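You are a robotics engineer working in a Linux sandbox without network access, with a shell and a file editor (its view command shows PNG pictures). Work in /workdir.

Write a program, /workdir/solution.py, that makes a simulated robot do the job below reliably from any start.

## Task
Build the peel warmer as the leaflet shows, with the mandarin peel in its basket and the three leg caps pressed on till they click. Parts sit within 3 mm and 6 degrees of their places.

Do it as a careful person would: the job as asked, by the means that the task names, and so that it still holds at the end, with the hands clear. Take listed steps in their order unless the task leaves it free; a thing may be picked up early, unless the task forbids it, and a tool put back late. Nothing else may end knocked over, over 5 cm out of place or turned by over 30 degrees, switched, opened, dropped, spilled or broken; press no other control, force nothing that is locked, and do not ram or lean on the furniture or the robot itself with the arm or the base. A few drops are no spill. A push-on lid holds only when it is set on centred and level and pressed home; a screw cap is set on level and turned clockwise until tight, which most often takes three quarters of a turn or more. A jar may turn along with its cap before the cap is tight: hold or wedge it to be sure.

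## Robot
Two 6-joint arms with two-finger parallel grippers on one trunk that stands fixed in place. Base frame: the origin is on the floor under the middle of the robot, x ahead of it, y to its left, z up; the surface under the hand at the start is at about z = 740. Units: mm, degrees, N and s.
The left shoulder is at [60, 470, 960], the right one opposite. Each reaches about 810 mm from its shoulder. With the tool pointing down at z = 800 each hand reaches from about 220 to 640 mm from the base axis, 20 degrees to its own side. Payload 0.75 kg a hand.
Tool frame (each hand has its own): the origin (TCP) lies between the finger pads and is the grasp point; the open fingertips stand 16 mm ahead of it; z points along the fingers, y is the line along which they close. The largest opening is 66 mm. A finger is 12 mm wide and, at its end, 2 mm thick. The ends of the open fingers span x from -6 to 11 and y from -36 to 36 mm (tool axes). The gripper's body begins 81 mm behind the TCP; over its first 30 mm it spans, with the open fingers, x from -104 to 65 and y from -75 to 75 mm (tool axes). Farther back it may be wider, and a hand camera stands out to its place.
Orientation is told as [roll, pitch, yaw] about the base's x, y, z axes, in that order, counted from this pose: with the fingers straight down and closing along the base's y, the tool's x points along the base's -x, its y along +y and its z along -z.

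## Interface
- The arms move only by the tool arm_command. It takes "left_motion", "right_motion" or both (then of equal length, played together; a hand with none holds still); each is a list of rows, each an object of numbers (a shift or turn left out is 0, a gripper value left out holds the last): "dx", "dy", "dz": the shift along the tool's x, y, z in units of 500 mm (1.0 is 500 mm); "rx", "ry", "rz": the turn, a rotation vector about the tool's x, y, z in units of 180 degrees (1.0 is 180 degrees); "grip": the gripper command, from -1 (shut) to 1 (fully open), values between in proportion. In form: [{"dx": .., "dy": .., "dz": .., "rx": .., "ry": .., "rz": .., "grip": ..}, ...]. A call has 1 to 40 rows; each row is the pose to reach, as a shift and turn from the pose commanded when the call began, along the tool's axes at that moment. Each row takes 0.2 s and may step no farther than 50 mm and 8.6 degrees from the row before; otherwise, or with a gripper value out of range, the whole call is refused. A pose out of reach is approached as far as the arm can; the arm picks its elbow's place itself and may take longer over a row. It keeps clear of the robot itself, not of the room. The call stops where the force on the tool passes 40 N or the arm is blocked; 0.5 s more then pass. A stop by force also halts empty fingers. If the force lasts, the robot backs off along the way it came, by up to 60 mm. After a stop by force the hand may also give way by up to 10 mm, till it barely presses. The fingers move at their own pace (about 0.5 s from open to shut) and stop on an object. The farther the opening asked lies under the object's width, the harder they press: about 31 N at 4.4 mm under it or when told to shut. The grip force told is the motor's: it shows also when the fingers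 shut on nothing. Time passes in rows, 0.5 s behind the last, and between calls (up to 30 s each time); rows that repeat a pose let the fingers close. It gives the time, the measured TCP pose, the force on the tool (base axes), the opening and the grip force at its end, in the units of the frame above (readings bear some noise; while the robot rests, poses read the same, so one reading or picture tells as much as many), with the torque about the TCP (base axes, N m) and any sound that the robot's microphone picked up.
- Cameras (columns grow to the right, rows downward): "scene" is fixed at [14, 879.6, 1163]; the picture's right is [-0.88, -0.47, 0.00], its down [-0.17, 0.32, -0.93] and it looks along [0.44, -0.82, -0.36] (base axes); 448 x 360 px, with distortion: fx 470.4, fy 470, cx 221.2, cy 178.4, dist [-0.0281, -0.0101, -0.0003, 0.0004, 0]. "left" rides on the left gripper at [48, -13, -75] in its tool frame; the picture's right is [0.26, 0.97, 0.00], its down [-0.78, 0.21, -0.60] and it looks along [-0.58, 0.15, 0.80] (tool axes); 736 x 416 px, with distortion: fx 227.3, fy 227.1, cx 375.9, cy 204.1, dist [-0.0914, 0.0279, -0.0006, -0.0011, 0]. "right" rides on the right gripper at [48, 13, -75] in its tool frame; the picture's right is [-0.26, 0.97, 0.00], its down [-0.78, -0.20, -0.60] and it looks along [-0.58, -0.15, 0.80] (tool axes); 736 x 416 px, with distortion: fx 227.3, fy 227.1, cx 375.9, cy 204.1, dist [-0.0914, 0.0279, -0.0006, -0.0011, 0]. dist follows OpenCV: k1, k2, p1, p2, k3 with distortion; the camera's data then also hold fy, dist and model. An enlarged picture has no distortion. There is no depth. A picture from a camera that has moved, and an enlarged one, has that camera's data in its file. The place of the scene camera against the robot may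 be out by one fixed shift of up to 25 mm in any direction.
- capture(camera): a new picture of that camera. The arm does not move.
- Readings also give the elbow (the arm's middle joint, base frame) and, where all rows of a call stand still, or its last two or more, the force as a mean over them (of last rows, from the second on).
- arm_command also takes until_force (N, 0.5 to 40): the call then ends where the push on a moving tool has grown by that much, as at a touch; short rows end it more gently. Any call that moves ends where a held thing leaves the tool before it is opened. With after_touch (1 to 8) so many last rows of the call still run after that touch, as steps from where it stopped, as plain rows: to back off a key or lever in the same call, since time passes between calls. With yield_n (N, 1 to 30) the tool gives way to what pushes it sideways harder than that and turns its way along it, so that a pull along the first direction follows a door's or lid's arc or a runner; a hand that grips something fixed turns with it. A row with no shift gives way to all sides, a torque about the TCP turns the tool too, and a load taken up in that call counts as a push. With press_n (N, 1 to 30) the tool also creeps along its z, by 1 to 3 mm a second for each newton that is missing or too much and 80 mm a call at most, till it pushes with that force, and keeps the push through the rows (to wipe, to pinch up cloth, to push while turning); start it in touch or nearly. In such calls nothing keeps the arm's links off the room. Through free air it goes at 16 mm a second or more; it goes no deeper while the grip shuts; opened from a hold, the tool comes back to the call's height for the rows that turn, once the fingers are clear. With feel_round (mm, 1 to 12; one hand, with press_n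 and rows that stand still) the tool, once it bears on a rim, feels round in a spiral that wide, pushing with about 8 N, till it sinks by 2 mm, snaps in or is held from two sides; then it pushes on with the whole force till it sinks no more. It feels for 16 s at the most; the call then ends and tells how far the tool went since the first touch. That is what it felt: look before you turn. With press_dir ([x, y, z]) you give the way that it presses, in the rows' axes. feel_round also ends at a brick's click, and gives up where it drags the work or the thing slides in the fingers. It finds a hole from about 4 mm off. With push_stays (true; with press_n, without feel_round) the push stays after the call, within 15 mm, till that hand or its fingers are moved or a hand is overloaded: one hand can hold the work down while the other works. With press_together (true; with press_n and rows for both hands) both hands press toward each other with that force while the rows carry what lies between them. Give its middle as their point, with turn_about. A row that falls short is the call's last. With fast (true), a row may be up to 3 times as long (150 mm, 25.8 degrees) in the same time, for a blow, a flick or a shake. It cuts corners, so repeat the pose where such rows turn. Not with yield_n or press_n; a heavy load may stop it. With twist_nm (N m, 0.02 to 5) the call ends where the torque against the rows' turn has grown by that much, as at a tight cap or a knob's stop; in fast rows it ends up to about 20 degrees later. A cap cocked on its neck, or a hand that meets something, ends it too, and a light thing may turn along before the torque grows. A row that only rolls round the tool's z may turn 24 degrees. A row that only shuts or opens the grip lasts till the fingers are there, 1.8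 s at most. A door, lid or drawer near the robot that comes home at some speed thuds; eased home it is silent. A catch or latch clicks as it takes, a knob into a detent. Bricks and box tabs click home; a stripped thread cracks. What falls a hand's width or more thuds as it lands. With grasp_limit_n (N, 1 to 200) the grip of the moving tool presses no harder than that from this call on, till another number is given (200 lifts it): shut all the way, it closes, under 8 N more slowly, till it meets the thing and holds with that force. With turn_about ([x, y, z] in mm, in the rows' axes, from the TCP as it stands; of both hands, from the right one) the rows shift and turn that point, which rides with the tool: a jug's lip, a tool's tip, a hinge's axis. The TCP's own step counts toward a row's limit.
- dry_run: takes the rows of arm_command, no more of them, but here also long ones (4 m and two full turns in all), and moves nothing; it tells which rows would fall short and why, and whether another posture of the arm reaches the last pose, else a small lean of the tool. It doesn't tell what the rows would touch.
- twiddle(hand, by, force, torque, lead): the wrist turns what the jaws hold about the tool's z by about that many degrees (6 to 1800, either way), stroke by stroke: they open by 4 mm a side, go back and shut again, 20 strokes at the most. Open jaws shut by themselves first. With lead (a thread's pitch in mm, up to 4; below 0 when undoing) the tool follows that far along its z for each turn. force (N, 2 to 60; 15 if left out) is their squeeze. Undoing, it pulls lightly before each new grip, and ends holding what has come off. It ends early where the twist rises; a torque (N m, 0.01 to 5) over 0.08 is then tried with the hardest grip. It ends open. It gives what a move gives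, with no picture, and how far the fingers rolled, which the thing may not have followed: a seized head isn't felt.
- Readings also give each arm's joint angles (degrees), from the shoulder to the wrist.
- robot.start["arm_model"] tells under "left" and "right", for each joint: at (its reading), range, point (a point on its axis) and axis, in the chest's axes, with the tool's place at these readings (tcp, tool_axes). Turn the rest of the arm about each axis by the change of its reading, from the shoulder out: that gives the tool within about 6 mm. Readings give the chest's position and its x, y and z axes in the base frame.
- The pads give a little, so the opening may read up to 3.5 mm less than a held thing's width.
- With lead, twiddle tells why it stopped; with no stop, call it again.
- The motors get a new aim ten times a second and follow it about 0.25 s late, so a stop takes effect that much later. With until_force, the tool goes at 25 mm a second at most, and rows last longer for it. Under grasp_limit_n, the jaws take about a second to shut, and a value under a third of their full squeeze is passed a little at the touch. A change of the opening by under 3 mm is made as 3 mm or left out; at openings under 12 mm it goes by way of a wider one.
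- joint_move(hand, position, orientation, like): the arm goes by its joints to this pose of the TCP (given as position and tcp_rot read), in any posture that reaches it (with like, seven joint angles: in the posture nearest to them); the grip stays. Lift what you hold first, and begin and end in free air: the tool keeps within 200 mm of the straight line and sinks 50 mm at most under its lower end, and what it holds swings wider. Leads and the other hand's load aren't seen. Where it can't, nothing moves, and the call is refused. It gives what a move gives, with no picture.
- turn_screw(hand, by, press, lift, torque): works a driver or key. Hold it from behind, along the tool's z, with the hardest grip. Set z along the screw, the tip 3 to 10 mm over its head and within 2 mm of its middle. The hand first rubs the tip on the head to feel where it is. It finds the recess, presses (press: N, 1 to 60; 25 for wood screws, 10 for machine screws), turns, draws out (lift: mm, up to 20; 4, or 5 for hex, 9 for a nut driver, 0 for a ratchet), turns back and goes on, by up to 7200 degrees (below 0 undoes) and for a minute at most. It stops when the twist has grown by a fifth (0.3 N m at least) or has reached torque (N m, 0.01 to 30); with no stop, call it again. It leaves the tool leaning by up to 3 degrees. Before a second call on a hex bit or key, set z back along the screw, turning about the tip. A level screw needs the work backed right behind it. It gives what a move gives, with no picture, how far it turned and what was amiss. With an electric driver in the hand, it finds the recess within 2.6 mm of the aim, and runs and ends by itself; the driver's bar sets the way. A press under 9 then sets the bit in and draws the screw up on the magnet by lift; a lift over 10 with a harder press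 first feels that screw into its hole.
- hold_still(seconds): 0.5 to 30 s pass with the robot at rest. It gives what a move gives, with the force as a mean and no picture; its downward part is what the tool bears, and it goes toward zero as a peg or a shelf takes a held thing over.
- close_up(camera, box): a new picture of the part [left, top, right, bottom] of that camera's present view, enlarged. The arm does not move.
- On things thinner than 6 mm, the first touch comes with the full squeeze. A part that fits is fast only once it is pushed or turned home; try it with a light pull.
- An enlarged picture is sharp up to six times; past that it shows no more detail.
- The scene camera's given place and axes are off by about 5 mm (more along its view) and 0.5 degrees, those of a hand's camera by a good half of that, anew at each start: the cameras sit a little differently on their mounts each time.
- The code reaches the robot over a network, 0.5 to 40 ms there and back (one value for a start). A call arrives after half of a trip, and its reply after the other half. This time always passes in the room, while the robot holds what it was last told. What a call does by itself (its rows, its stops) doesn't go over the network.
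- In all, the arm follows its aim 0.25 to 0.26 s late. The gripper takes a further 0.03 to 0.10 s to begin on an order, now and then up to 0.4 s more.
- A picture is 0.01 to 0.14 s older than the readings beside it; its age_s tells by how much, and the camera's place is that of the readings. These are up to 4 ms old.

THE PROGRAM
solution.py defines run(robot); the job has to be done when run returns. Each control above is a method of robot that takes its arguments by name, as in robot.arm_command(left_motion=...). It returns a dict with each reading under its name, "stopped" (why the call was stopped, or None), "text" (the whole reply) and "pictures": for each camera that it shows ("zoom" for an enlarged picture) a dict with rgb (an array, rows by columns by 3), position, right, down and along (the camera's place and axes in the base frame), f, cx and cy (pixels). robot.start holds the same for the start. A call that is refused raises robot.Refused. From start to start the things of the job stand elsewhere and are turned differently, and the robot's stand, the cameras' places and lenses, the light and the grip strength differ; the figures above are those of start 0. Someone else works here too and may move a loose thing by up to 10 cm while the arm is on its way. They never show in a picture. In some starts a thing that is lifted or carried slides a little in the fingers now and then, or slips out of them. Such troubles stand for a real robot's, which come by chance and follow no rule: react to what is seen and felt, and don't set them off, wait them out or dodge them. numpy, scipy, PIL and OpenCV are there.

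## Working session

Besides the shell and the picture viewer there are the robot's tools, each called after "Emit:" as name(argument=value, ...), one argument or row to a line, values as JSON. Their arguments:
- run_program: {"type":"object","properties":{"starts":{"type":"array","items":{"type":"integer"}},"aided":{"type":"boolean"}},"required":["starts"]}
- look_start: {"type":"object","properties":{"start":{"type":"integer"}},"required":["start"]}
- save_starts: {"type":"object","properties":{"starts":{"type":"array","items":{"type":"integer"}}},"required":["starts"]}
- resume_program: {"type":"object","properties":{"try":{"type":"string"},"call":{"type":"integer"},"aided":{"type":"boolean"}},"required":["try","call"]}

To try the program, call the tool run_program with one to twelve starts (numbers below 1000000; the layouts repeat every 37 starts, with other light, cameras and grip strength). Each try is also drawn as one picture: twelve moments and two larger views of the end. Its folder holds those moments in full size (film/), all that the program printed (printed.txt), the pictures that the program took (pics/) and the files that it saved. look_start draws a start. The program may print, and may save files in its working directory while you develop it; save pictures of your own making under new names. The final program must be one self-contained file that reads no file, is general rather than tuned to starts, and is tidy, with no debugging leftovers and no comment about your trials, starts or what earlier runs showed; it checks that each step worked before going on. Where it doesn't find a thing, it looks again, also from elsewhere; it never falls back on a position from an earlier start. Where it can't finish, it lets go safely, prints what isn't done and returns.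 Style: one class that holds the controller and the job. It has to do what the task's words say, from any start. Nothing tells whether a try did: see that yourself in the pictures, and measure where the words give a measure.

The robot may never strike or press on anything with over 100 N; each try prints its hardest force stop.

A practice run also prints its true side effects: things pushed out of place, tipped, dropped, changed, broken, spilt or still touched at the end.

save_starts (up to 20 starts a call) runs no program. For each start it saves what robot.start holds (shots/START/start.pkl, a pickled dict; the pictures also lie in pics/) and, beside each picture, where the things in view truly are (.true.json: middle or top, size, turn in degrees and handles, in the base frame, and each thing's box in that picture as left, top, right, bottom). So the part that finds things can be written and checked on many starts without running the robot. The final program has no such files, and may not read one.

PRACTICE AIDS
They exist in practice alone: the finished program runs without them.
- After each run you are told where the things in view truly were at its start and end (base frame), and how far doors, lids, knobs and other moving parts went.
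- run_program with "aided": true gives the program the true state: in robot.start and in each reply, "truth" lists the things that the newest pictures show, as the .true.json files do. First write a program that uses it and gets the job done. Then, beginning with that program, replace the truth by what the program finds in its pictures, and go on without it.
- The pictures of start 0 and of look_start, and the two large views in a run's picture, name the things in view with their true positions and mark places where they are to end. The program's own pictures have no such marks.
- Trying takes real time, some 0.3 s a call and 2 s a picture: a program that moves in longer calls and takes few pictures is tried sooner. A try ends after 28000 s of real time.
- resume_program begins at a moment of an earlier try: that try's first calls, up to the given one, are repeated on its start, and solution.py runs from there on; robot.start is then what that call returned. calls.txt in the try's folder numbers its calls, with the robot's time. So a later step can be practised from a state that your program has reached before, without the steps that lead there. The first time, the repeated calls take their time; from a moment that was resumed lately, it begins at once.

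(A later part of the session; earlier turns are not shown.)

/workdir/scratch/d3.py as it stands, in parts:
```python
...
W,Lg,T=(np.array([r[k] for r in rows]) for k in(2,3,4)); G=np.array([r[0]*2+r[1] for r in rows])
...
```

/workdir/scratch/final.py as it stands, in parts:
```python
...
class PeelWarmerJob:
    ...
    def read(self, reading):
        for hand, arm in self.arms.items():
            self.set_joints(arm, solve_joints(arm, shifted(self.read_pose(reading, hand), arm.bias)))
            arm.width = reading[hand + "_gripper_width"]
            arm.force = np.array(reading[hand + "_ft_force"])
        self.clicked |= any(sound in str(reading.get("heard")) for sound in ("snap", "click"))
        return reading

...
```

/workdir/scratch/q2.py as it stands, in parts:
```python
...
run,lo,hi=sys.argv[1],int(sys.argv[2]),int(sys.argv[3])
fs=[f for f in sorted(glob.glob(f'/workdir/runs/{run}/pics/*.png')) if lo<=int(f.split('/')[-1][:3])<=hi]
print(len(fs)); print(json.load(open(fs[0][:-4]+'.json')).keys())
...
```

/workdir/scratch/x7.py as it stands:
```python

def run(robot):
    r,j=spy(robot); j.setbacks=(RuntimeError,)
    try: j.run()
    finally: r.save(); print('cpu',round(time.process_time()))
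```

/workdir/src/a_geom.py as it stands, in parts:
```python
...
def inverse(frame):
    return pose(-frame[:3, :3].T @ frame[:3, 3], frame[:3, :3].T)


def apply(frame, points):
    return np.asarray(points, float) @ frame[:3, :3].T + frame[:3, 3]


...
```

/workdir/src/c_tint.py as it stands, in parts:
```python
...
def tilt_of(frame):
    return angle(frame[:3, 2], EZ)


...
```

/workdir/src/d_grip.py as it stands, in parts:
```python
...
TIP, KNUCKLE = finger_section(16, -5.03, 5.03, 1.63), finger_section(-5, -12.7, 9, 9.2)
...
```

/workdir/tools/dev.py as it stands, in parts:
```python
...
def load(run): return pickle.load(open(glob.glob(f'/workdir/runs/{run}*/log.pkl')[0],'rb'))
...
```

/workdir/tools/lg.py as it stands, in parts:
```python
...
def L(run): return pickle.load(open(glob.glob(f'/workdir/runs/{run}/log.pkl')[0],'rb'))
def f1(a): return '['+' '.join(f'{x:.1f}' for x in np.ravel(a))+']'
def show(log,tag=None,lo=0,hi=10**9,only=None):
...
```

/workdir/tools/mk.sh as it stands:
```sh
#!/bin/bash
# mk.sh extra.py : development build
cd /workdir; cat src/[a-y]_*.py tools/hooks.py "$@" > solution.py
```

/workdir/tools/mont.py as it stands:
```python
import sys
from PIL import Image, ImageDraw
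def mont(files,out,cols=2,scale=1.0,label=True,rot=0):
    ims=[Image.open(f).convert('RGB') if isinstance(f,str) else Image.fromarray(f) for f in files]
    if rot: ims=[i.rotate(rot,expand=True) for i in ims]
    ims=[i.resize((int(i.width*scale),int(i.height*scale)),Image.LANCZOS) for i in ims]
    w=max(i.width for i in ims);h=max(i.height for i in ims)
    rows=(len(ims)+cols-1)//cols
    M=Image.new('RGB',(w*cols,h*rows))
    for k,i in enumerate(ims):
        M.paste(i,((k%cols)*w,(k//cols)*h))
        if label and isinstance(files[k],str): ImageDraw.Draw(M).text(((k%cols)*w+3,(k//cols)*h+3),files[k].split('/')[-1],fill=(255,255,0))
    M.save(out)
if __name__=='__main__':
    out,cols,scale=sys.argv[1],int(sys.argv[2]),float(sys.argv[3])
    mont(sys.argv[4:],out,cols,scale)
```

View /workdir/scratch/o.png

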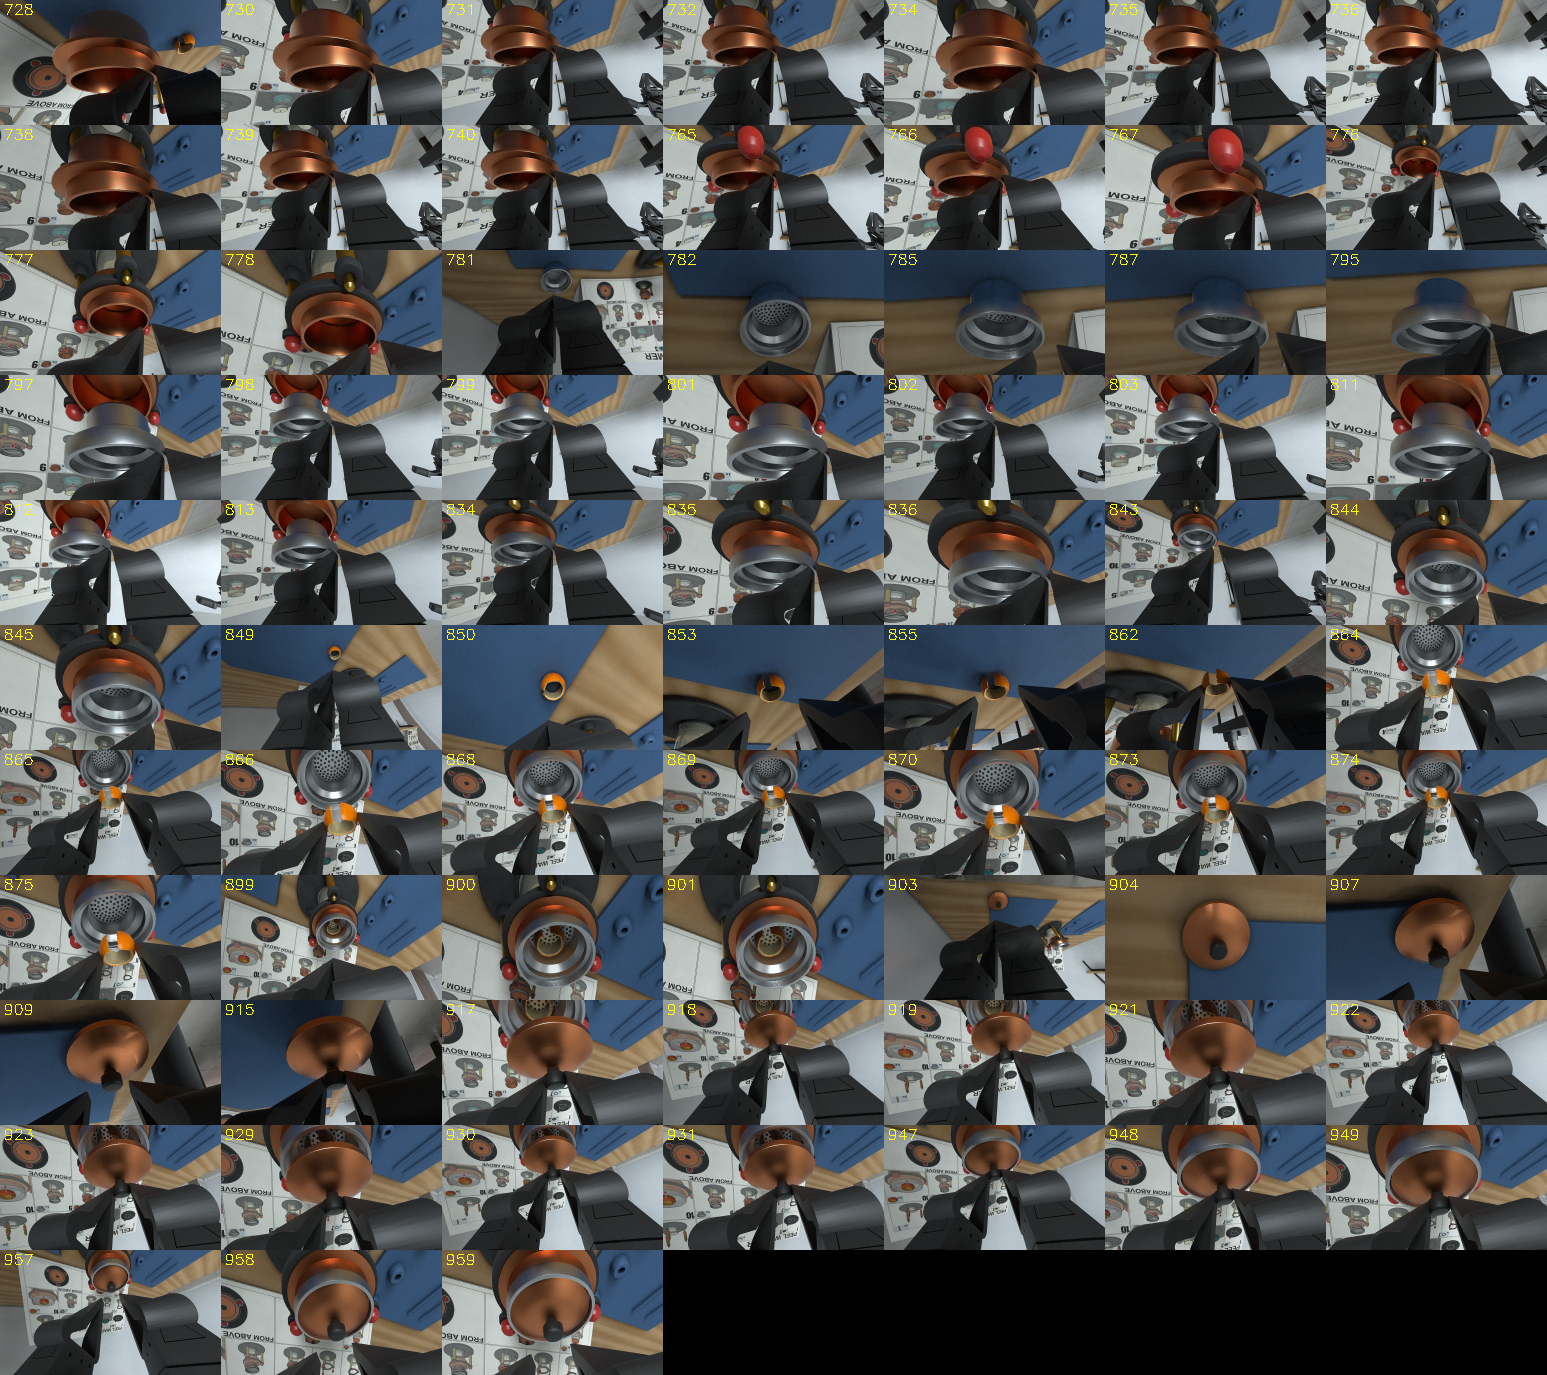

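```bash
cd /workdir && cp solution.py scratch/final_039.py && tools/mk.sh scratch/x7.py
```

```text
(no output)
```

Emit:
run_program(
  starts=[58,48],
)

```text
start 58: the program ran to its end; ended at 1088 s after 996 calls; force stops 0; side effects: none; picture: runs/040_start58/film.png
truly, at the start (base frame, mm): peel warmer base middle [545.0, 19.0, 755.0], turned 3.0 degrees; tealight holder middle [397.0, 149.0, 754.0], turned 5.0 degrees; tealight middle [380.0, 245.0, 756.0], turned -90.0 degrees; glass chimney middle [359.0, 379.0, 774.0], turned -12.0 degrees; brass leg middle [465.0, 165.0, 807.0], turned -90.0 degrees; brass leg middle [530.0, 165.0, 807.0], turned -90.0 degrees; brass leg middle [595.0, 165.0, 807.0], turned -90.0 degrees; pot ring middle [539.0, 325.0, 759.0], turned -90.0 degrees; copper pot middle [560.0, -158.0, 776.0], turned -90.0 degrees; steeping basket middle [647.0, -290.0, 770.0], turned 36.0 degrees; mandarin peel middle [447.0, -122.0, 758.0], turned 131.0 degrees; copper lid middle [358.0, -373.0, 764.0], turned 158.0 degrees; leg cap middle [377.0, -207.0, 757.0], turned 75.0 degrees; leg cap middle [534.0, -382.0, 757.0], turned 20.0 degrees; leg cap middle [471.0, -311.0, 757.0], turned -132.0 degrees; peel warmer parts board middle [485.0, -250.0, 744.0], turned -90.0 degrees
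truly, at the end (base frame, mm): peel warmer base middle [545.0, 19.0, 755.0], turned 3.0 degrees; tealight holder middle [545.0, 19.0, 758.0], turned -83.0 degrees; tealight middle [545.0, 18.0, 767.0], turned -10.0 degrees; glass chimney middle [545.0, 19.0, 778.0], turned 32.0 degrees; brass leg middle [600.0, -9.0, 811.0], turned 174.0 degrees; brass leg middle [493.0, -14.0, 811.0], turned -94.0 degrees; brass leg middle [542.0, 81.0, 811.0], turned -105.0 degrees; pot ring middle [537.0, 14.0, 856.0], turned 123.0 degrees; copper pot middle [544.0, 18.0, 850.0], turned -131.0 degrees; steeping basket middle [544.0, 19.0, 866.0], turned 81.0 degrees; copper lid middle [544.0, 18.0, 897.0], turned 95.0 degrees; leg cap middle [542.0, 81.0, 869.0], turned 167.0 degrees; leg cap middle [493.0, -14.0, 869.0], turned -39.0 degrees; leg cap middle [600.0, -9.0, 869.0], turned 177.0 degrees; peel warmer parts board middle [485.0, 280.0, 753.0], turned -90.0 degrees; peel warmer parts board middle [484.0, -250.0, 744.0], turned -90.0 degrees
The peel warmer is built.
cpu 114

start 48: the program ran to its end; ended at 1198 s after 1053 calls; force stops 0; side effects: none; picture: runs/040_start48/film.png
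truly, at the start (base frame, mm): peel warmer base middle [497.0, 17.0, 755.0], turned -97.0 degrees; tealight holder middle [317.0, 141.0, 754.0], turned 91.0 degrees; tealight middle [334.0, 295.0, 756.0], turned 26.0 degrees; glass chimney middle [355.0, 402.0, 774.0], turned 38.0 degrees; brass leg middle [412.0, 170.0, 807.0], turned -87.0 degrees; brass leg middle [477.0, 173.0, 807.0], turned -87.0 degrees; brass leg middle [542.0, 177.0, 807.0], turned -87.0 degrees; pot ring middle [478.0, 334.0, 759.0], turned -87.0 degrees; copper pot middle [516.0, -155.0, 776.0], turned -89.0 degrees; steeping basket middle [579.0, -274.0, 772.0], turned 176.0 degrees; mandarin peel middle [373.0, -337.0, 758.0], turned -157.0 degrees; copper lid middle [413.0, -228.0, 764.0], turned -89.0 degrees; leg cap middle [388.0, -123.0, 757.0], turned 168.0 degrees; leg cap middle [450.0, -309.0, 757.0], turned 155.0 degrees; leg cap middle [344.0, -99.0, 757.0], turned 83.0 degrees; peel warmer parts board middle [426.0, 286.0, 753.0], turned -87.0 degrees
truly, at the end (base frame, mm): peel warmer base middle [497.0, 17.0, 755.0], turned -97.0 degrees; tealight holder middle [497.0, 16.0, 758.0], turned 12.0 degrees; tealight middle [496.0, 17.0, 767.0], turned -60.0 degrees; glass chimney middle [497.0, 16.0, 778.0], turned 77.0 degrees; brass leg middle [559.0, 10.0, 811.0], turned -172.0 degrees; brass leg middle [461.0, -33.0, 812.0], turned -86.0 degrees; brass leg middle [473.0, 74.0, 812.0], turned -90.0 degrees; pot ring middle [492.0, 9.0, 856.0], turned 144.0 degrees; copper pot middle [496.0, 18.0, 850.0], turned -118.0 degrees; steeping basket middle [497.0, 18.0, 867.0], turned 109.0 degrees; mandarin peel middle [506.0, 21.0, 855.0], turned -20.0 degrees; copper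 lid middle [498.0, 17.0, 898.0], turned -158.0 degrees; leg cap middle [473.0, 74.0, 869.0], turned 152.0 degrees; leg cap middle [461.0, -33.0, 869.0], turned 88.0 degrees; leg cap middle [559.0, 10.0, 869.0], turned 139.0 degrees; peel warmer parts board middle [426.0, 286.0, 753.0], turned -87.0 degrees
mandarin peel: it cannot be seated as it lies in the fingers
The peel warmer is built.
cpu 134
```

```bash
cd /workdir && head -3 runs/039_start58/calls.txt; sed -n 693,716p runs/039_start58/calls.txt | tr '\n' ';'; echo; sed -n 762,780p runs/039_start58/calls.txt | tr '\n' ';'; tail -1 runs/039_start58/calls.txt; cat > scratch/q1.py <<'E'
exec(open('/workdir/tools/lg.py').read())
import json
for n in (765,767,776):
    p=json.load(open(glob.glob(f'/workdir/runs/039_start58/pics/{n}_*.json')[0])); print(n,p['position'],p['along'])
log=L('040_start58')
for i,d in enumerate(log):
    if d['tag']=='pot' and ('centre' in d['stack'] or 'let_go' in d['stack'] or 'lower' in d['stack']):
        show(log,lo=i,hi=i)
        if 'cam' in d: print('   cam',f1(d['cam'][:3,3]),'toolz',f1(d['tool'][:3,2]))
E
python3 scratch/q1.py
```

```text
1 0.8 s joint_move
2 1.5 s joint_move
3 4.0 s arm_command
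693 829.4 s arm_command;694 830.3 s arm_command;695 831.3 s arm_command;696 832.2 s arm_command;697 833.1 s arm_command;698 834.0 s arm_command;699 834.9 s arm_command;700 835.9 s arm_command;701 836.8 s arm_command;702 837.9 s arm_command;703 838.8 s arm_command;704 839.8 s arm_command;705 840.7 s arm_command;706 841.6 s arm_command;707 842.5 s arm_command;708 843.5 s arm_command;709 844.4 s arm_command;710 845.3 s arm_command;711 846.2 s arm_command;712 847.1 s arm_command;713 848.1 s arm_command;714 849.0 s arm_command;715 849.0 s close_up;716 849.6 s close_up;
762 894.9 s close_up;763 895.9 s arm_command;764 896.8 s arm_command;765 897.7 s arm_command;766 898.7 s arm_command;767 899.6 s arm_command;768 900.5 s arm_command;769 901.4 s arm_command;770 902.4 s arm_command;771 903.3 s arm_command;772 904.2 s arm_command;773 905.1 s arm_command;774 906.0 s arm_command;775 907.0 s arm_command;776 907.9 s arm_command;777 908.8 s arm_command;778 909.7 s arm_command;779 910.6 s arm_command;780 911.8 s arm_command;906 1050.0 s arm_command
765 [459.1, -36.9, 908.7] [0.5507, 0.789, -0.2725]
767 [459.5, -37.3, 909.2] [0.5513, 0.7881, -0.2738]
776 [441.3, -68.8, 957.1] [0.5454, 0.7872, -0.2879]
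693 790 arm_c put_on/lower/steer miss[0.4 -0.1 0.6] tz862.0 F[-5.8 -6.1 -2.4]
694 791 arm_c put_on/lower/steer miss[-0.5 0.5 0.6] tz859.6 F[-4.9 -4.3 -1.0]
695 792 arm_c put_on/lower/steer miss[-0.4 0.3 -0.6] tz857.2 F[-7.6 -5.6 -1.0]
696 793 arm_c put_on/lower/steer miss[0.1 0.5 0.3] tz853.6 F[-5.7 -5.3 0.0]
697 794 arm_c put_on/lower/steer miss[0.9 0.7 0.6] tz850.9 F[-5.1 -5.0 -0.8]
698 795 arm_c put_on/lower/steer miss[1.7 1.1 3.2] tz848.4 F[-3.6 -4.3 -0.7]
699 796 arm_c put_on/lower/steer miss[-1.2 -1.1 -2.7] tz848.6 F[-6.8 -5.9 -1.5]
700 796 arm_c put_on/lower/steer miss[0.9 -0.1 0.2] tz842.9 F[-4.9 -4.9 -0.9]
701 797 arm_c put_on/lower/steer miss[1.8 0.4 2.3] tz840.1 F[1.1 -0.5 1.0]
702 798 arm_c put_on/lower/steer miss[-1.1 0.4 -1.1] tz839.4 F[-1.7 0.1 0.7]
703 799 arm_c put_on/lower/steer miss[-0.5 -0.3 -3.0] tz835.4 F[-8.5 -7.5 -1.9]
704 800 arm_c put_on/lower/steer miss[1.6 0.7 3.3] tz829.3 F[0.3 -0.1 1.1]
705 801 arm_c put_on/lower/steer miss[1.0 0.3 1.3] tz829.6 F[-1.4 -0.9 0.9]
706 802 arm_c put_on/lower/steer miss[-0.4 -0.5 -3.2] tz827.8 F[-11.5 -11.0 -1.6]
707 803 arm_c put_on/lower/steer miss[0.8 -1.9 1.1] tz822.5 F[12.3 13.1 -0.9]
708 804 arm_c put_on/centre at[513.4 30.7 872.3] w3.2 F[9.6 9.1 -3.0]
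709 0 close put_on/centre/track base True [548.3 13.5 741.3] ax[0.2 -0.1] f0.54 n166
   cam [465.6 -45.2 912.9] toolz [0.3 0.6 -0.8]
710 0 close put_on/centre/track ring True [548.7 13.2 853.3] ax[0.2 -0.1] f0.69 n95
   cam [465.5 -45.2 912.9] toolz [0.3 0.6 -0.8]
711 0 close put_on/centre/track pot True [550.0 12.9 823.6] ax[-0.8 -0.4] f0.68 n221 grip[32.6 -40.1 48.3] gax[-36.2 -0.3 -44.4]
   cam [465.5 -45.2 912.9] toolz [0.3 0.6 -0.8]
712 806 arm_c centre/settle/steer miss[0.4 0.1 -0.0] tz823.6 F[12.7 12.8 -1.9]
713 807 arm_c put_on/let_go at[512.0 30.9 872.7] w3.2 F[9.9 8.3 -3.7]
714 808 arm_c put_on/let_go at[511.6 31.0 872.8] w10.3 F[10.7 9.9 -1.9]
715 809 arm_c put_on/let_go/steer miss[-0.4 0.9 -2.6] tz876.6 F[11.3 10.7 -1.9]
716 811 arm_c put_on/let_go/slide at[493.7 -4.0 917.5] w10.3 F[9.4 9.5 -2.3]
```

```bash
cd /workdir && sed -n 715,728p runs/039_start58/calls.txt | tr '\n' ';'; sed -n 640,668p runs/039_start58/calls.txt | tr '\n' ';'; python3 - <<'E'
import sys,cv2,glob
sys.path.insert(0,'/workdir/tools')
from mont import mont
import numpy as np
ims=[(255*(cv2.imread(glob.glob(f'/workdir/runs/039_start58/pics/{n}_*.png')[0])[...,::-1]/255)**.7).astype(np.uint8) for n in (692,695,765,767,776,778)]
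mont(ims,'/workdir/scratch/o.png',2)
E
```

```text
715 849.0 s close_up;716 849.6 s close_up;717 849.7 s close_up;718 850.7 s arm_command;719 851.6 s arm_command;720 852.6 s arm_command;721 853.5 s arm_command;722 854.4 s arm_command;723 856.2 s arm_command;724 857.7 s arm_command;725 860.0 s arm_command;726 860.0 s close_up;727 860.7 s close_up;728 860.8 s close_up;640 773.8 s arm_command;641 776.1 s arm_command;642 776.1 s close_up;643 776.4 s close_up;644 776.5 s close_up;645 778.5 s arm_command;646 780.0 s arm_command;647 780.0 s close_up;648 782.2 s arm_command;649 783.1 s arm_command;650 784.0 s arm_command;651 785.0 s arm_command;652 785.9 s arm_command;653 786.8 s arm_command;654 787.7 s arm_command;655 788.9 s arm_command;656 789.8 s arm_command;657 790.7 s arm_command;658 791.6 s arm_command;659 792.5 s arm_command;660 793.5 s arm_command;661 794.6 s arm_command;662 795.7 s arm_command;663 796.8 s arm_command;664 799.7 s arm_command;665 801.8 s arm_command;666 801.8 s capture;667 801.9 s close_up;668 805.2 s arm_command;
```

View /workdir/scratch/o.png

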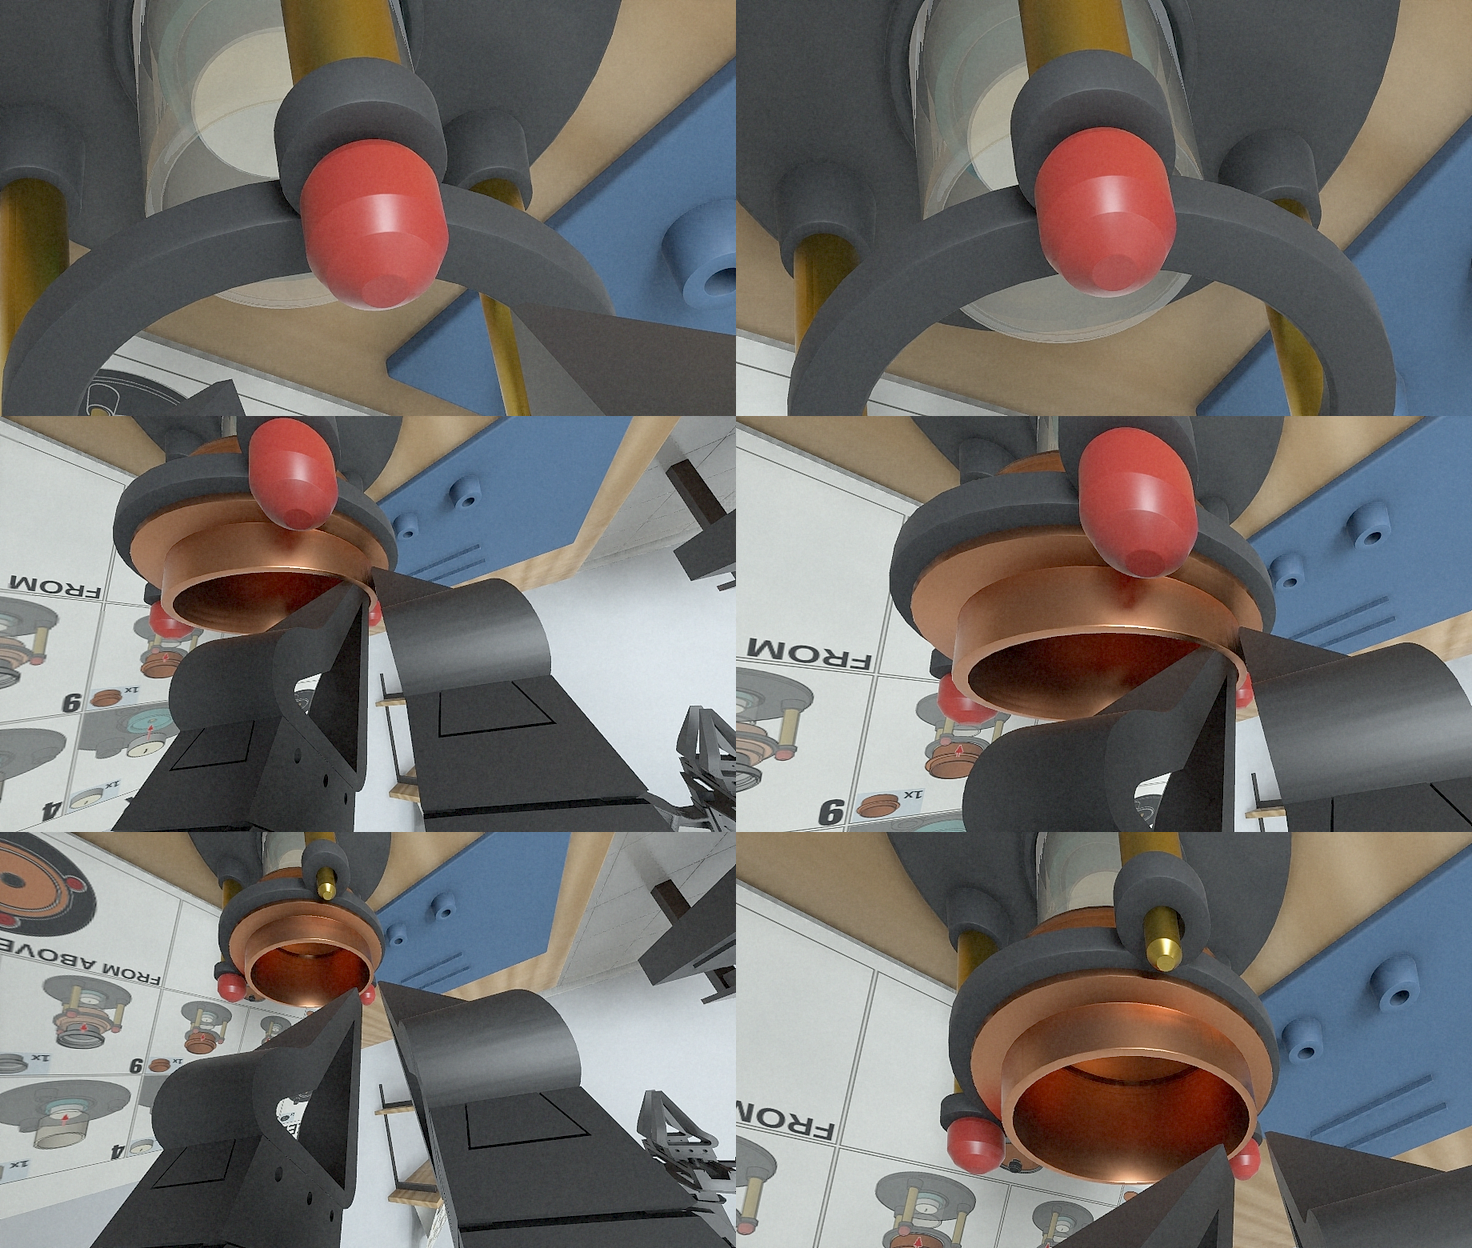

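```bash
cd /workdir && cat > solution.py <<'E'
def run(robot):
    s=robot.start
    print({k:s.get(k) for k in ('time','right_position','right_tcp_rot','right_ft_force','right_gripper_width','heard','stopped')})
    robot.capture(camera='right')
E
```

```text
(no output)
```

Emit:
resume_program(
  try="039_start58",
  call=722,
)

```text
start 58: the program ran to its end; ended at 854 s after 1 calls; force stops 0; side effects: warmer pot is still touched; picture: runs/041_start58/film.png
truly, at the start (base frame, mm): peel warmer base middle [545.0, 19.0, 755.0], turned 3.0 degrees; tealight holder middle [397.0, 149.0, 754.0], turned 5.0 degrees; tealight middle [380.0, 245.0, 756.0], turned -90.0 degrees; glass chimney middle [359.0, 379.0, 774.0], turned -12.0 degrees; brass leg middle [465.0, 165.0, 807.0], turned -90.0 degrees; brass leg middle [530.0, 165.0, 807.0], turned -90.0 degrees; brass leg middle [595.0, 165.0, 807.0], turned -90.0 degrees; pot ring middle [539.0, 325.0, 759.0], turned -90.0 degrees; copper pot middle [560.0, -158.0, 776.0], turned -90.0 degrees; steeping basket middle [647.0, -290.0, 770.0], turned 36.0 degrees; mandarin peel middle [447.0, -122.0, 758.0], turned 131.0 degrees; copper lid middle [358.0, -373.0, 764.0], turned 158.0 degrees; leg cap middle [377.0, -207.0, 757.0], turned 75.0 degrees; leg cap middle [534.0, -382.0, 757.0], turned 20.0 degrees; leg cap middle [471.0, -311.0, 757.0], turned -132.0 degrees; peel warmer parts board middle [485.0, -250.0, 744.0], turned -90.0 degrees
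truly, at the end (base frame, mm): peel warmer base middle [545.0, 19.0, 755.0], turned 3.0 degrees; tealight holder middle [546.0, 19.0, 758.0], turned -83.0 degrees; tealight middle [545.0, 20.0, 767.0], turned -9.0 degrees; glass chimney middle [545.0, 19.0, 778.0], turned 33.0 degrees; brass leg middle [600.0, -10.0, 812.0], turned 170.0 degrees; brass leg middle [493.0, -15.0, 812.0], turned -93.0 degrees; brass leg middle [542.0, 81.0, 812.0], turned -104.0 degrees; pot ring middle [536.0, 13.0, 856.0], turned 123.0 degrees; copper pot middle [543.0, 18.0, 850.0], turned -133.0 degrees; steeping basket middle [647.0, -290.0, 770.0], turned 36.0 degrees; mandarin peel middle [447.0, -122.0, 758.0], turned 131.0 degrees; copper lid middle [358.0, -373.0, 764.0], turned 158.0 degrees; leg cap middle [541.0, 80.0, 869.0], turned 168.0 degrees; leg cap middle [492.0, -15.0, 869.0], turned -30.0 degrees; leg cap middle [600.0, -10.0, 869.0], turned 164.0 degrees; peel warmer leaflet middle [752.0, 15.0, 873.0], turned -88.0 degrees
{'time': 854.4, 'right_position': [505.0, 33.5, 880.1], 'right_tcp_rot': [1.5, -37.8, 62.9], 'right_ft_force': [-5.7, -5.2, 0.2], 'right_gripper_width': 3.0, 'heard': None, 'stopped': None}
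```

Emit:
resume_program(
  try="039_start58",
  call=724,
)

```text
start 58: the program ran to its end; ended at 858 s after 1 calls; force stops 0; side effects: warmer cap1 on the floor; picture: runs/042_start58/film.png
truly, at the start (base frame, mm): peel warmer base middle [545.0, 19.0, 755.0], turned 3.0 degrees; tealight holder middle [397.0, 149.0, 754.0], turned 5.0 degrees; tealight middle [380.0, 245.0, 756.0], turned -90.0 degrees; glass chimney middle [359.0, 379.0, 774.0], turned -12.0 degrees; brass leg middle [465.0, 165.0, 807.0], turned -90.0 degrees; brass leg middle [530.0, 165.0, 807.0], turned -90.0 degrees; brass leg middle [595.0, 165.0, 807.0], turned -90.0 degrees; pot ring middle [539.0, 325.0, 759.0], turned -90.0 degrees; copper pot middle [560.0, -158.0, 776.0], turned -90.0 degrees; steeping basket middle [647.0, -290.0, 770.0], turned 36.0 degrees; mandarin peel middle [447.0, -122.0, 758.0], turned 131.0 degrees; copper lid middle [358.0, -373.0, 764.0], turned 158.0 degrees; leg cap middle [377.0, -207.0, 757.0], turned 75.0 degrees; leg cap middle [534.0, -382.0, 757.0], turned 20.0 degrees; leg cap middle [471.0, -311.0, 757.0], turned -132.0 degrees; peel warmer parts board middle [485.0, -250.0, 744.0], turned -90.0 degrees
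truly, at the end (base frame, mm): peel warmer base middle [545.0, 19.0, 755.0], turned 3.0 degrees; tealight holder middle [546.0, 19.0, 758.0], turned -83.0 degrees; tealight middle [545.0, 20.0, 767.0], turned -9.0 degrees; glass chimney middle [545.0, 19.0, 778.0], turned 33.0 degrees; brass leg middle [599.0, -9.0, 812.0], turned 169.0 degrees; brass leg middle [493.0, -14.0, 811.0], turned -89.0 degrees; brass leg middle [542.0, 81.0, 811.0], turned -95.0 degrees; pot ring middle [537.0, 15.0, 856.0], turned 123.0 degrees; copper pot middle [544.0, 21.0, 850.0], turned -140.0 degrees; steeping basket middle [647.0, -290.0, 770.0], turned 36.0 degrees; mandarin peel middle [447.0, -122.0, 758.0], turned 131.0 degrees; copper lid middle [358.0, -373.0, 764.0], turned 158.0 degrees; leg cap middle [542.0, 81.0, 869.0], turned 177.0 degrees; leg cap middle [599.0, -8.0, 869.0], turned 163.0 degrees; peel warmer leaflet middle [752.0, 15.0, 873.0], turned -88.0 degrees; peel warmer parts board middle [485.0, 280.0, 753.0], turned -90.0 degrees
{'time': 857.7, 'right_position': [504.8, 31.3, 885.3], 'right_tcp_rot': [1.2, -37.7, 62.8], 'right_ft_force': [11.9, 11.6, -2.9], 'right_gripper_width': 10.1, 'heard': 'pop, thud', 'stopped': None}
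```

```bash
cd /workdir && cat > solution.py <<'E'
def run(robot):
    s=robot.start
    def p(s): print({k:s.get(k) for k in ('time','right_position','right_tcp_rot','right_ft_force','right_gripper_width','heard')})
    p(s)
    robot.capture(camera='right')
    for k in range(3): p(robot.hold_still(seconds=0.5))
    robot.capture(camera='right')
E
```

```text
(no output)
```

Emit:
resume_program(
  try="039_start58",
  call=723,
)

```text
start 58: the program ran to its end; ended at 859 s after 5 calls; force stops 0; side effects: none; picture: runs/043_start58/film.png
truly, at the start (base frame, mm): peel warmer base middle [545.0, 19.0, 755.0], turned 3.0 degrees; tealight holder middle [397.0, 149.0, 754.0], turned 5.0 degrees; tealight middle [380.0, 245.0, 756.0], turned -90.0 degrees; glass chimney middle [359.0, 379.0, 774.0], turned -12.0 degrees; brass leg middle [465.0, 165.0, 807.0], turned -90.0 degrees; brass leg middle [530.0, 165.0, 807.0], turned -90.0 degrees; brass leg middle [595.0, 165.0, 807.0], turned -90.0 degrees; pot ring middle [539.0, 325.0, 759.0], turned -90.0 degrees; copper pot middle [560.0, -158.0, 776.0], turned -90.0 degrees; steeping basket middle [647.0, -290.0, 770.0], turned 36.0 degrees; mandarin peel middle [447.0, -122.0, 758.0], turned 131.0 degrees; copper lid middle [358.0, -373.0, 764.0], turned 158.0 degrees; leg cap middle [377.0, -207.0, 757.0], turned 75.0 degrees; leg cap middle [534.0, -382.0, 757.0], turned 20.0 degrees; leg cap middle [471.0, -311.0, 757.0], turned -132.0 degrees; peel warmer parts board middle [485.0, -250.0, 744.0], turned -90.0 degrees
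truly, at the end (base frame, mm): peel warmer base middle [545.0, 19.0, 755.0], turned 3.0 degrees; tealight holder middle [546.0, 19.0, 758.0], turned -83.0 degrees; tealight middle [545.0, 20.0, 767.0], turned -9.0 degrees; glass chimney middle [545.0, 19.0, 778.0], turned 33.0 degrees; brass leg middle [493.0, -14.0, 812.0], turned -93.0 degrees; brass leg middle [542.0, 81.0, 811.0], turned -104.0 degrees; pot ring middle [537.0, 13.0, 856.0], turned 123.0 degrees; copper pot middle [544.0, 19.0, 850.0], turned -134.0 degrees; steeping basket middle [647.0, -290.0, 770.0], turned 36.0 degrees; mandarin peel middle [447.0, -122.0, 758.0], turned 131.0 degrees; copper lid middle [358.0, -373.0, 764.0], turned 158.0 degrees; leg cap middle [542.0, 81.0, 869.0], turned 168.0 degrees; leg cap middle [493.0, -14.0, 869.0], turned -30.0 degrees; leg cap middle [601.0, -9.0, 869.0], turned 163.0 degrees; peel warmer leaflet middle [752.0, 15.0, 873.0], turned -88.0 degrees; peel warmer parts board middle [485.0, 280.0, 753.0], turned -90.0 degrees
{'time': 856.2, 'right_position': [504.7, 33.2, 880.2], 'right_tcp_rot': [1.7, -37.7, 62.8], 'right_ft_force': [-4.0, -3.8, 0.3], 'right_gripper_width': 10.1, 'heard': None}
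{'time': 857.2, 'right_position': [504.8, 33.3, 880.3], 'right_tcp_rot': [1.7, -37.7, 62.8], 'right_ft_force': [-4.2, -3.4, 0.3], 'right_gripper_width': 10.1, 'heard': None}
{'time': 858.2, 'right_position': [504.8, 33.3, 880.4], 'right_tcp_rot': [1.7, -37.7, 62.8], 'right_ft_force': [-4.5, -2.7, -0.5], 'right_gripper_width': 10.1, 'heard': None}
{'time': 859.2, 'right_position': [504.9, 33.4, 880.5], 'right_tcp_rot': [1.7, -37.7, 62.8], 'right_ft_force': [-4.1, -2.4, -0.4], 'right_gripper_width': 10.1, 'heard': None}
```

```bash
cd /workdir && cat > solution.py <<'E'
import numpy as np
from scipy.spatial.transform import Rotation
def run(robot):
    def p(tag,s):
        t=robot.capture(camera='right')['truth']
        if tag=='start': print(type(t), t[0] if isinstance(t,list) else list(t)[:3])
        t=t if isinstance(t,list) else t.get('things')
        print(tag,s['right_position'],s['right_ft_force'],s.get('heard'),[(x['name'][-3:],x.get('middle'),x.get('turn')) for x in t if x['name'] in('copper pot','pot ring')],sum(x['name']=='leg cap' for x in t))
        return s
    s=p('start',robot.start)
    R=Rotation.from_euler('xyz',s['right_tcp_rot'],degrees=True).as_matrix()@np.diag([-1,1,-1])
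    def mv(tag,v):
        d=R.T@np.array(v,float)/500
        return p(tag,robot.arm_command(right_motion=[dict(dx=d[0]*k,dy=d[1]*k,dz=d[2]*k) for k in (.5,1,1)]))
    for k in range(4): mv('down',[0,0,-2])
    for k in range(2): mv('up',[0,0,4])
    for k in range(6): mv('back',-3*R[:,2])
E
```

```text
(no output)
```

Emit:
resume_program(
  try="039_start58",
  call=723,
  aided=true,
)

```text
start 58: the program ran to its end; ended at 870 s after 25 calls; force stops 0; side effects: warmer pot is still touched; picture: runs/044_start58/film.png
truly, at the start (base frame, mm): peel warmer base middle [545.0, 19.0, 755.0], turned 3.0 degrees; tealight holder middle [397.0, 149.0, 754.0], turned 5.0 degrees; tealight middle [380.0, 245.0, 756.0], turned -90.0 degrees; glass chimney middle [359.0, 379.0, 774.0], turned -12.0 degrees; brass leg middle [465.0, 165.0, 807.0], turned -90.0 degrees; brass leg middle [530.0, 165.0, 807.0], turned -90.0 degrees; brass leg middle [595.0, 165.0, 807.0], turned -90.0 degrees; pot ring middle [539.0, 325.0, 759.0], turned -90.0 degrees; copper pot middle [560.0, -158.0, 776.0], turned -90.0 degrees; steeping basket middle [647.0, -290.0, 770.0], turned 36.0 degrees; mandarin peel middle [447.0, -122.0, 758.0], turned 131.0 degrees; copper lid middle [358.0, -373.0, 764.0], turned 158.0 degrees; leg cap middle [377.0, -207.0, 757.0], turned 75.0 degrees; leg cap middle [534.0, -382.0, 757.0], turned 20.0 degrees; leg cap middle [471.0, -311.0, 757.0], turned -132.0 degrees; peel warmer parts board middle [485.0, -250.0, 744.0], turned -90.0 degrees
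truly, at the end (base frame, mm): peel warmer base middle [545.0, 19.0, 755.0], turned 3.0 degrees; tealight holder middle [546.0, 19.0, 758.0], turned -83.0 degrees; tealight middle [545.0, 20.0, 767.0], turned -9.0 degrees; glass chimney middle [545.0, 19.0, 778.0], turned 33.0 degrees; brass leg middle [600.0, -10.0, 812.0], turned 170.0 degrees; brass leg middle [492.0, -15.0, 812.0], turned -93.0 degrees; brass leg middle [541.0, 80.0, 812.0], turned -104.0 degrees; pot ring middle [536.0, 12.0, 856.0], turned 123.0 degrees; copper pot middle [543.0, 17.0, 850.0], turned -133.0 degrees; steeping basket middle [647.0, -290.0, 770.0], turned 36.0 degrees; mandarin peel middle [447.0, -122.0, 758.0], turned 131.0 degrees; copper lid middle [358.0, -373.0, 764.0], turned 158.0 degrees; leg cap middle [541.0, 80.0, 869.0], turned 168.0 degrees; leg cap middle [492.0, -16.0, 869.0], turned -30.0 degrees; leg cap middle [599.0, -10.0, 869.0], turned 163.0 degrees; peel warmer leaflet middle [752.0, 15.0, 873.0], turned -88.0 degrees
<class 'list'> {'name': 'peel warmer base', 'centre': [545.0, 19.0, 755.0], 'size': [160.0, 160.0, 30.0], 'yaw': 3.0, 'tilt': 0, 'foot_top_z': [740.0, 770.0]}
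start [504.7, 33.2, 880.2] [-4.0, -3.8, 0.3] None [('ing', None, None), ('pot', None, None)] 3
down [505.9, 33.6, 880.5] [-0.6, -1.1, 2.5] None [('ing', None, None), ('pot', None, None)] 3
down [505.9, 33.6, 880.3] [-1.5, -2.3, 2.3] None [('ing', None, None), ('pot', None, None)] 3
down [506.4, 33.9, 880.0] [2.4, 1.8, 5.1] None [('ing', None, None), ('pot', None, None)] 3
down [506.6, 34.2, 879.9] [-2.2, -2.3, 5.0] None [('ing', None, None), ('pot', None, None)] 3
up [506.5, 34.1, 879.9] [-5.8, -6.6, 1.8] None [('ing', None, None), ('pot', None, None)] 3
up [506.1, 33.7, 880.0] [-5.7, -5.0, 1.3] None [('ing', None, None), ('pot', None, None)] 3
back [505.9, 33.5, 880.0] [6.9, 6.2, 2.1] None [('ing', None, None), ('pot', None, None)] 3
back [504.5, 32.1, 880.4] [11.6, 10.9, 1.6] None [('ing', None, None), ('pot', None, None)] 3
back [502.9, 30.5, 880.3] [11.2, 10.5, 0.8] None [('ing', None, None), ('pot', None, None)] 3
back [501.6, 28.9, 880.2] [11.9, 11.5, 0.6] None [('ing', None, None), ('pot', None, None)] 3
back [500.9, 26.9, 880.6] [12.4, 12.4, -0.8] None [('ing', None, None), ('pot', None, None)] 3
back [500.7, 24.6, 881.6] [11.9, 12.1, -1.8] None [('ing', None, None), ('pot', None, None)] 3
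```

```bash
cd /workdir && cat > scratch/q1.py <<'E'
exec(open('/workdir/tools/lg.py').read())
T={'038_start62':(-1,-1,-1,-1),'038_start73':(-1,0,-1,0),'038_start37':(0,0,0,1),'038_start38':(0,-1,-1,-1),'038_start39':(0,0,-1,0),'038_start40':(-1,-1,-1,0),'038_start41':(-1,0,-1,-1),'038_start42':(-1,0,0,0),'038_start43':(-1,-1,-1,0),'038_start44':(-2,-2,-1,-2),'038_start45':(1,-1,0,-1),'038_start46':(-1,0,-2,0),'040_start58':(-1,0,-1,-1),'040_start48':(0,1,1,0)}
sounds=set()
for r,t in T.items():
    log=L(r); sounds|={str(d.get('heard')) for d in log}
    tr=[d for d in log if 'track' in d]
    b,k,l=[d['track'][2] for d in tr[-3:]]
    w=lambda f:(f-b)[:2,3]
    o=lambda f:(b[:3,:3]@np.r_[apply(inverse(b),f[:3,3])[:2],0])[:2]
    c=[d['track'][2] for d in tr if 'centre' in d['stack'] and d['tag']=='lid']
    p=[d for d in tr if 'centre' in d['stack'] and d['track'][0]=='pot' and d['tag']=='pot'][-1]
    tip=apply(inverse(p['track'][2])@p['tool'],np.array(TIP))[:,2].min()
    p0=[d for d in tr if 'pick' in d['stack'] and d['track'][0]=='pot' and d['track'][6]][-1]
    tip0=apply(inverse(p0['track'][2])@p0['tool'],np.array(TIP))[:,2].min()
    print(r[-2:],t,'world',f1(w(k)),f1(w(l)),'own',f1(o(k)),f1(o(l)),'before',f1((c[-1]-c[0])[:2,3]),'| tip over flange',f'{tip0-40.8:.1f} {tip-40.8:.1f} tilt {tilt_of(p0["track"][2]):.1f}')
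print(sounds)
E
python3 scratch/q1.py
```

```text
62 (-1, -1, -1, -1) world [0.1 0.3] [-0.4 0.2] own [0.1 0.1] [-0.3 -0.1] before [-0.3 0.4] | tip over flange 2.5 2.4 tilt 0.9
73 (-1, 0, -1, 0) world [-0.3 0.4] [-0.0 1.1] own [-0.2 0.1] [0.1 0.7] before [0.8 1.5] | tip over flange 1.1 1.0 tilt 0.4
37 (0, 0, 0, 1) world [-0.3 -0.4] [0.0 0.8] own [0.4 0.4] [1.1 1.8] before [-1.9 -1.1] | tip over flange 1.2 1.2 tilt 1.2
38 (0, -1, -1, -1) world [0.2 -0.0] [0.5 0.4] own [-0.1 -0.2] [0.1 0.2] before [0.8 1.3] | tip over flange 2.1 1.8 tilt 2.1
39 (0, 0, -1, 0) world [0.0 -0.8] [0.7 -0.1] own [0.1 -0.0] [0.8 0.9] before [0.2 -0.5] | tip over flange 1.2 0.9 tilt 0.6
40 (-1, -1, -1, 0) world [-0.7 0.3] [-0.3 1.1] own [0.0 0.2] [0.7 1.0] before [-0.2 0.5] | tip over flange 1.8 1.9 tilt 1.1
41 (-1, 0, -1, -1) world [-0.4 0.1] [0.2 -0.9] own [0.3 0.0] [1.1 -1.0] before [-1.6 0.1] | tip over flange 1.1 1.2 tilt 0.8
42 (-1, 0, 0, 0) world [-0.7 0.2] [-0.1 -0.1] own [-0.0 0.2] [0.9 -0.2] before [-2.1 1.0] | tip over flange 1.1 1.1 tilt 0.6
43 (-1, -1, -1, 0) world [0.6 -0.4] [0.9 0.7] own [0.3 0.0] [0.4 1.3] before [0.9 -1.6] | tip over flange 1.7 1.8 tilt 1.1
44 (-2, -2, -1, -2) world [-1.4 -0.3] [-0.8 -0.4] own [-0.3 -0.3] [0.7 -0.4] before [-2.0 0.3] | tip over flange 1.3 1.1 tilt 1.1
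45 (1, -1, 0, -1) world [0.1 -0.3] [0.7 0.1] own [0.2 -0.1] [0.7 0.5] before [0.2 -0.2] | tip over flange 3.4 3.2 tilt 0.7
46 (-1, 0, -2, 0) world [-0.3 0.6] [-0.0 1.1] own [-0.3 0.2] [-0.0 0.4] before [0.4 2.1] | tip over flange 1.9 1.7 tilt 1.7
58 (-1, 0, -1, -1) world [-1.1 1.0] [-0.5 1.3] own [-0.3 0.4] [0.6 0.5] before [-0.7 2.0] | tip over flange 1.1 1.5 tilt 1.1
48 (0, 1, 1, 0) world [-0.7 1.2] [0.1 1.5] own [0.0 0.1] [1.1 -0.0] before [-1.2 2.9] | tip over flange 1.1 0.9 tilt 0.8
{'None', 'snap'}
```

```bash
cd /workdir && ls runs/039_start48/pics/*.png | sed 's|.*/||; s/_.*//' | sort -n | tail -75 | tr '\n' ' '; tail -32 runs/039_start48/calls.txt | awk '{printf "%s %s;",$1,substr($4,1,3)}'; cat > scratch/q3.py <<'E'
exec(open('/workdir/tools/lg.py').read())
import json
run='039_start48'
fs=sorted(glob.glob(f'/workdir/runs/{run}/pics/*.png'),key=lambda f:int(f.split('/')[-1].split('_')[0]))
ims=[]
for f in fs[-9:]:
    im=cv2.resize((255*(cv2.imread(f)[...,::-1]/255)**.7).astype(np.uint8),(490,277),interpolation=cv2.INTER_AREA).copy(); cv2.putText(im,f.split('/')[-1][:4],(3,14),0,.5,(255,255,0),1); ims.append(im)
mont(ims,'/workdir/scratch/o.png',3)
E
python3 scratch/q3.py
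```

```text
838 839 842 843 844 863 864 865 870 871 872 875 876 879 881 895 898 924 925 930 932 943 945 946 947 949 950 951 955 956 957 981 998 999 1002 1004 1016 1018 1019 1020 1022 1023 1024 1026 1027 1028 1043 1044 1045 1048 1049 1050 1077 1078 1079 1083 1084 1087 1089 1096 1098 1099 1100 1102 1103 1104 1106 1107 1108 1124 1125 1126 1139 1140 1141 1051 arm;1052 arm;1053 arm;1054 arm;1055 arm;1056 arm;1057 arm;1058 arm;1059 arm;1060 arm;1061 arm;1062 arm;1063 arm;1064 arm;1065 clo;1066 clo;1067 clo;1068 arm;1069 arm;1070 arm;1071 arm;1072 arm;1073 arm;1074 arm;1075 arm;1076 arm;1077 arm;1078 arm;1079 clo;1080 clo;1081 clo;1082 arm;
```

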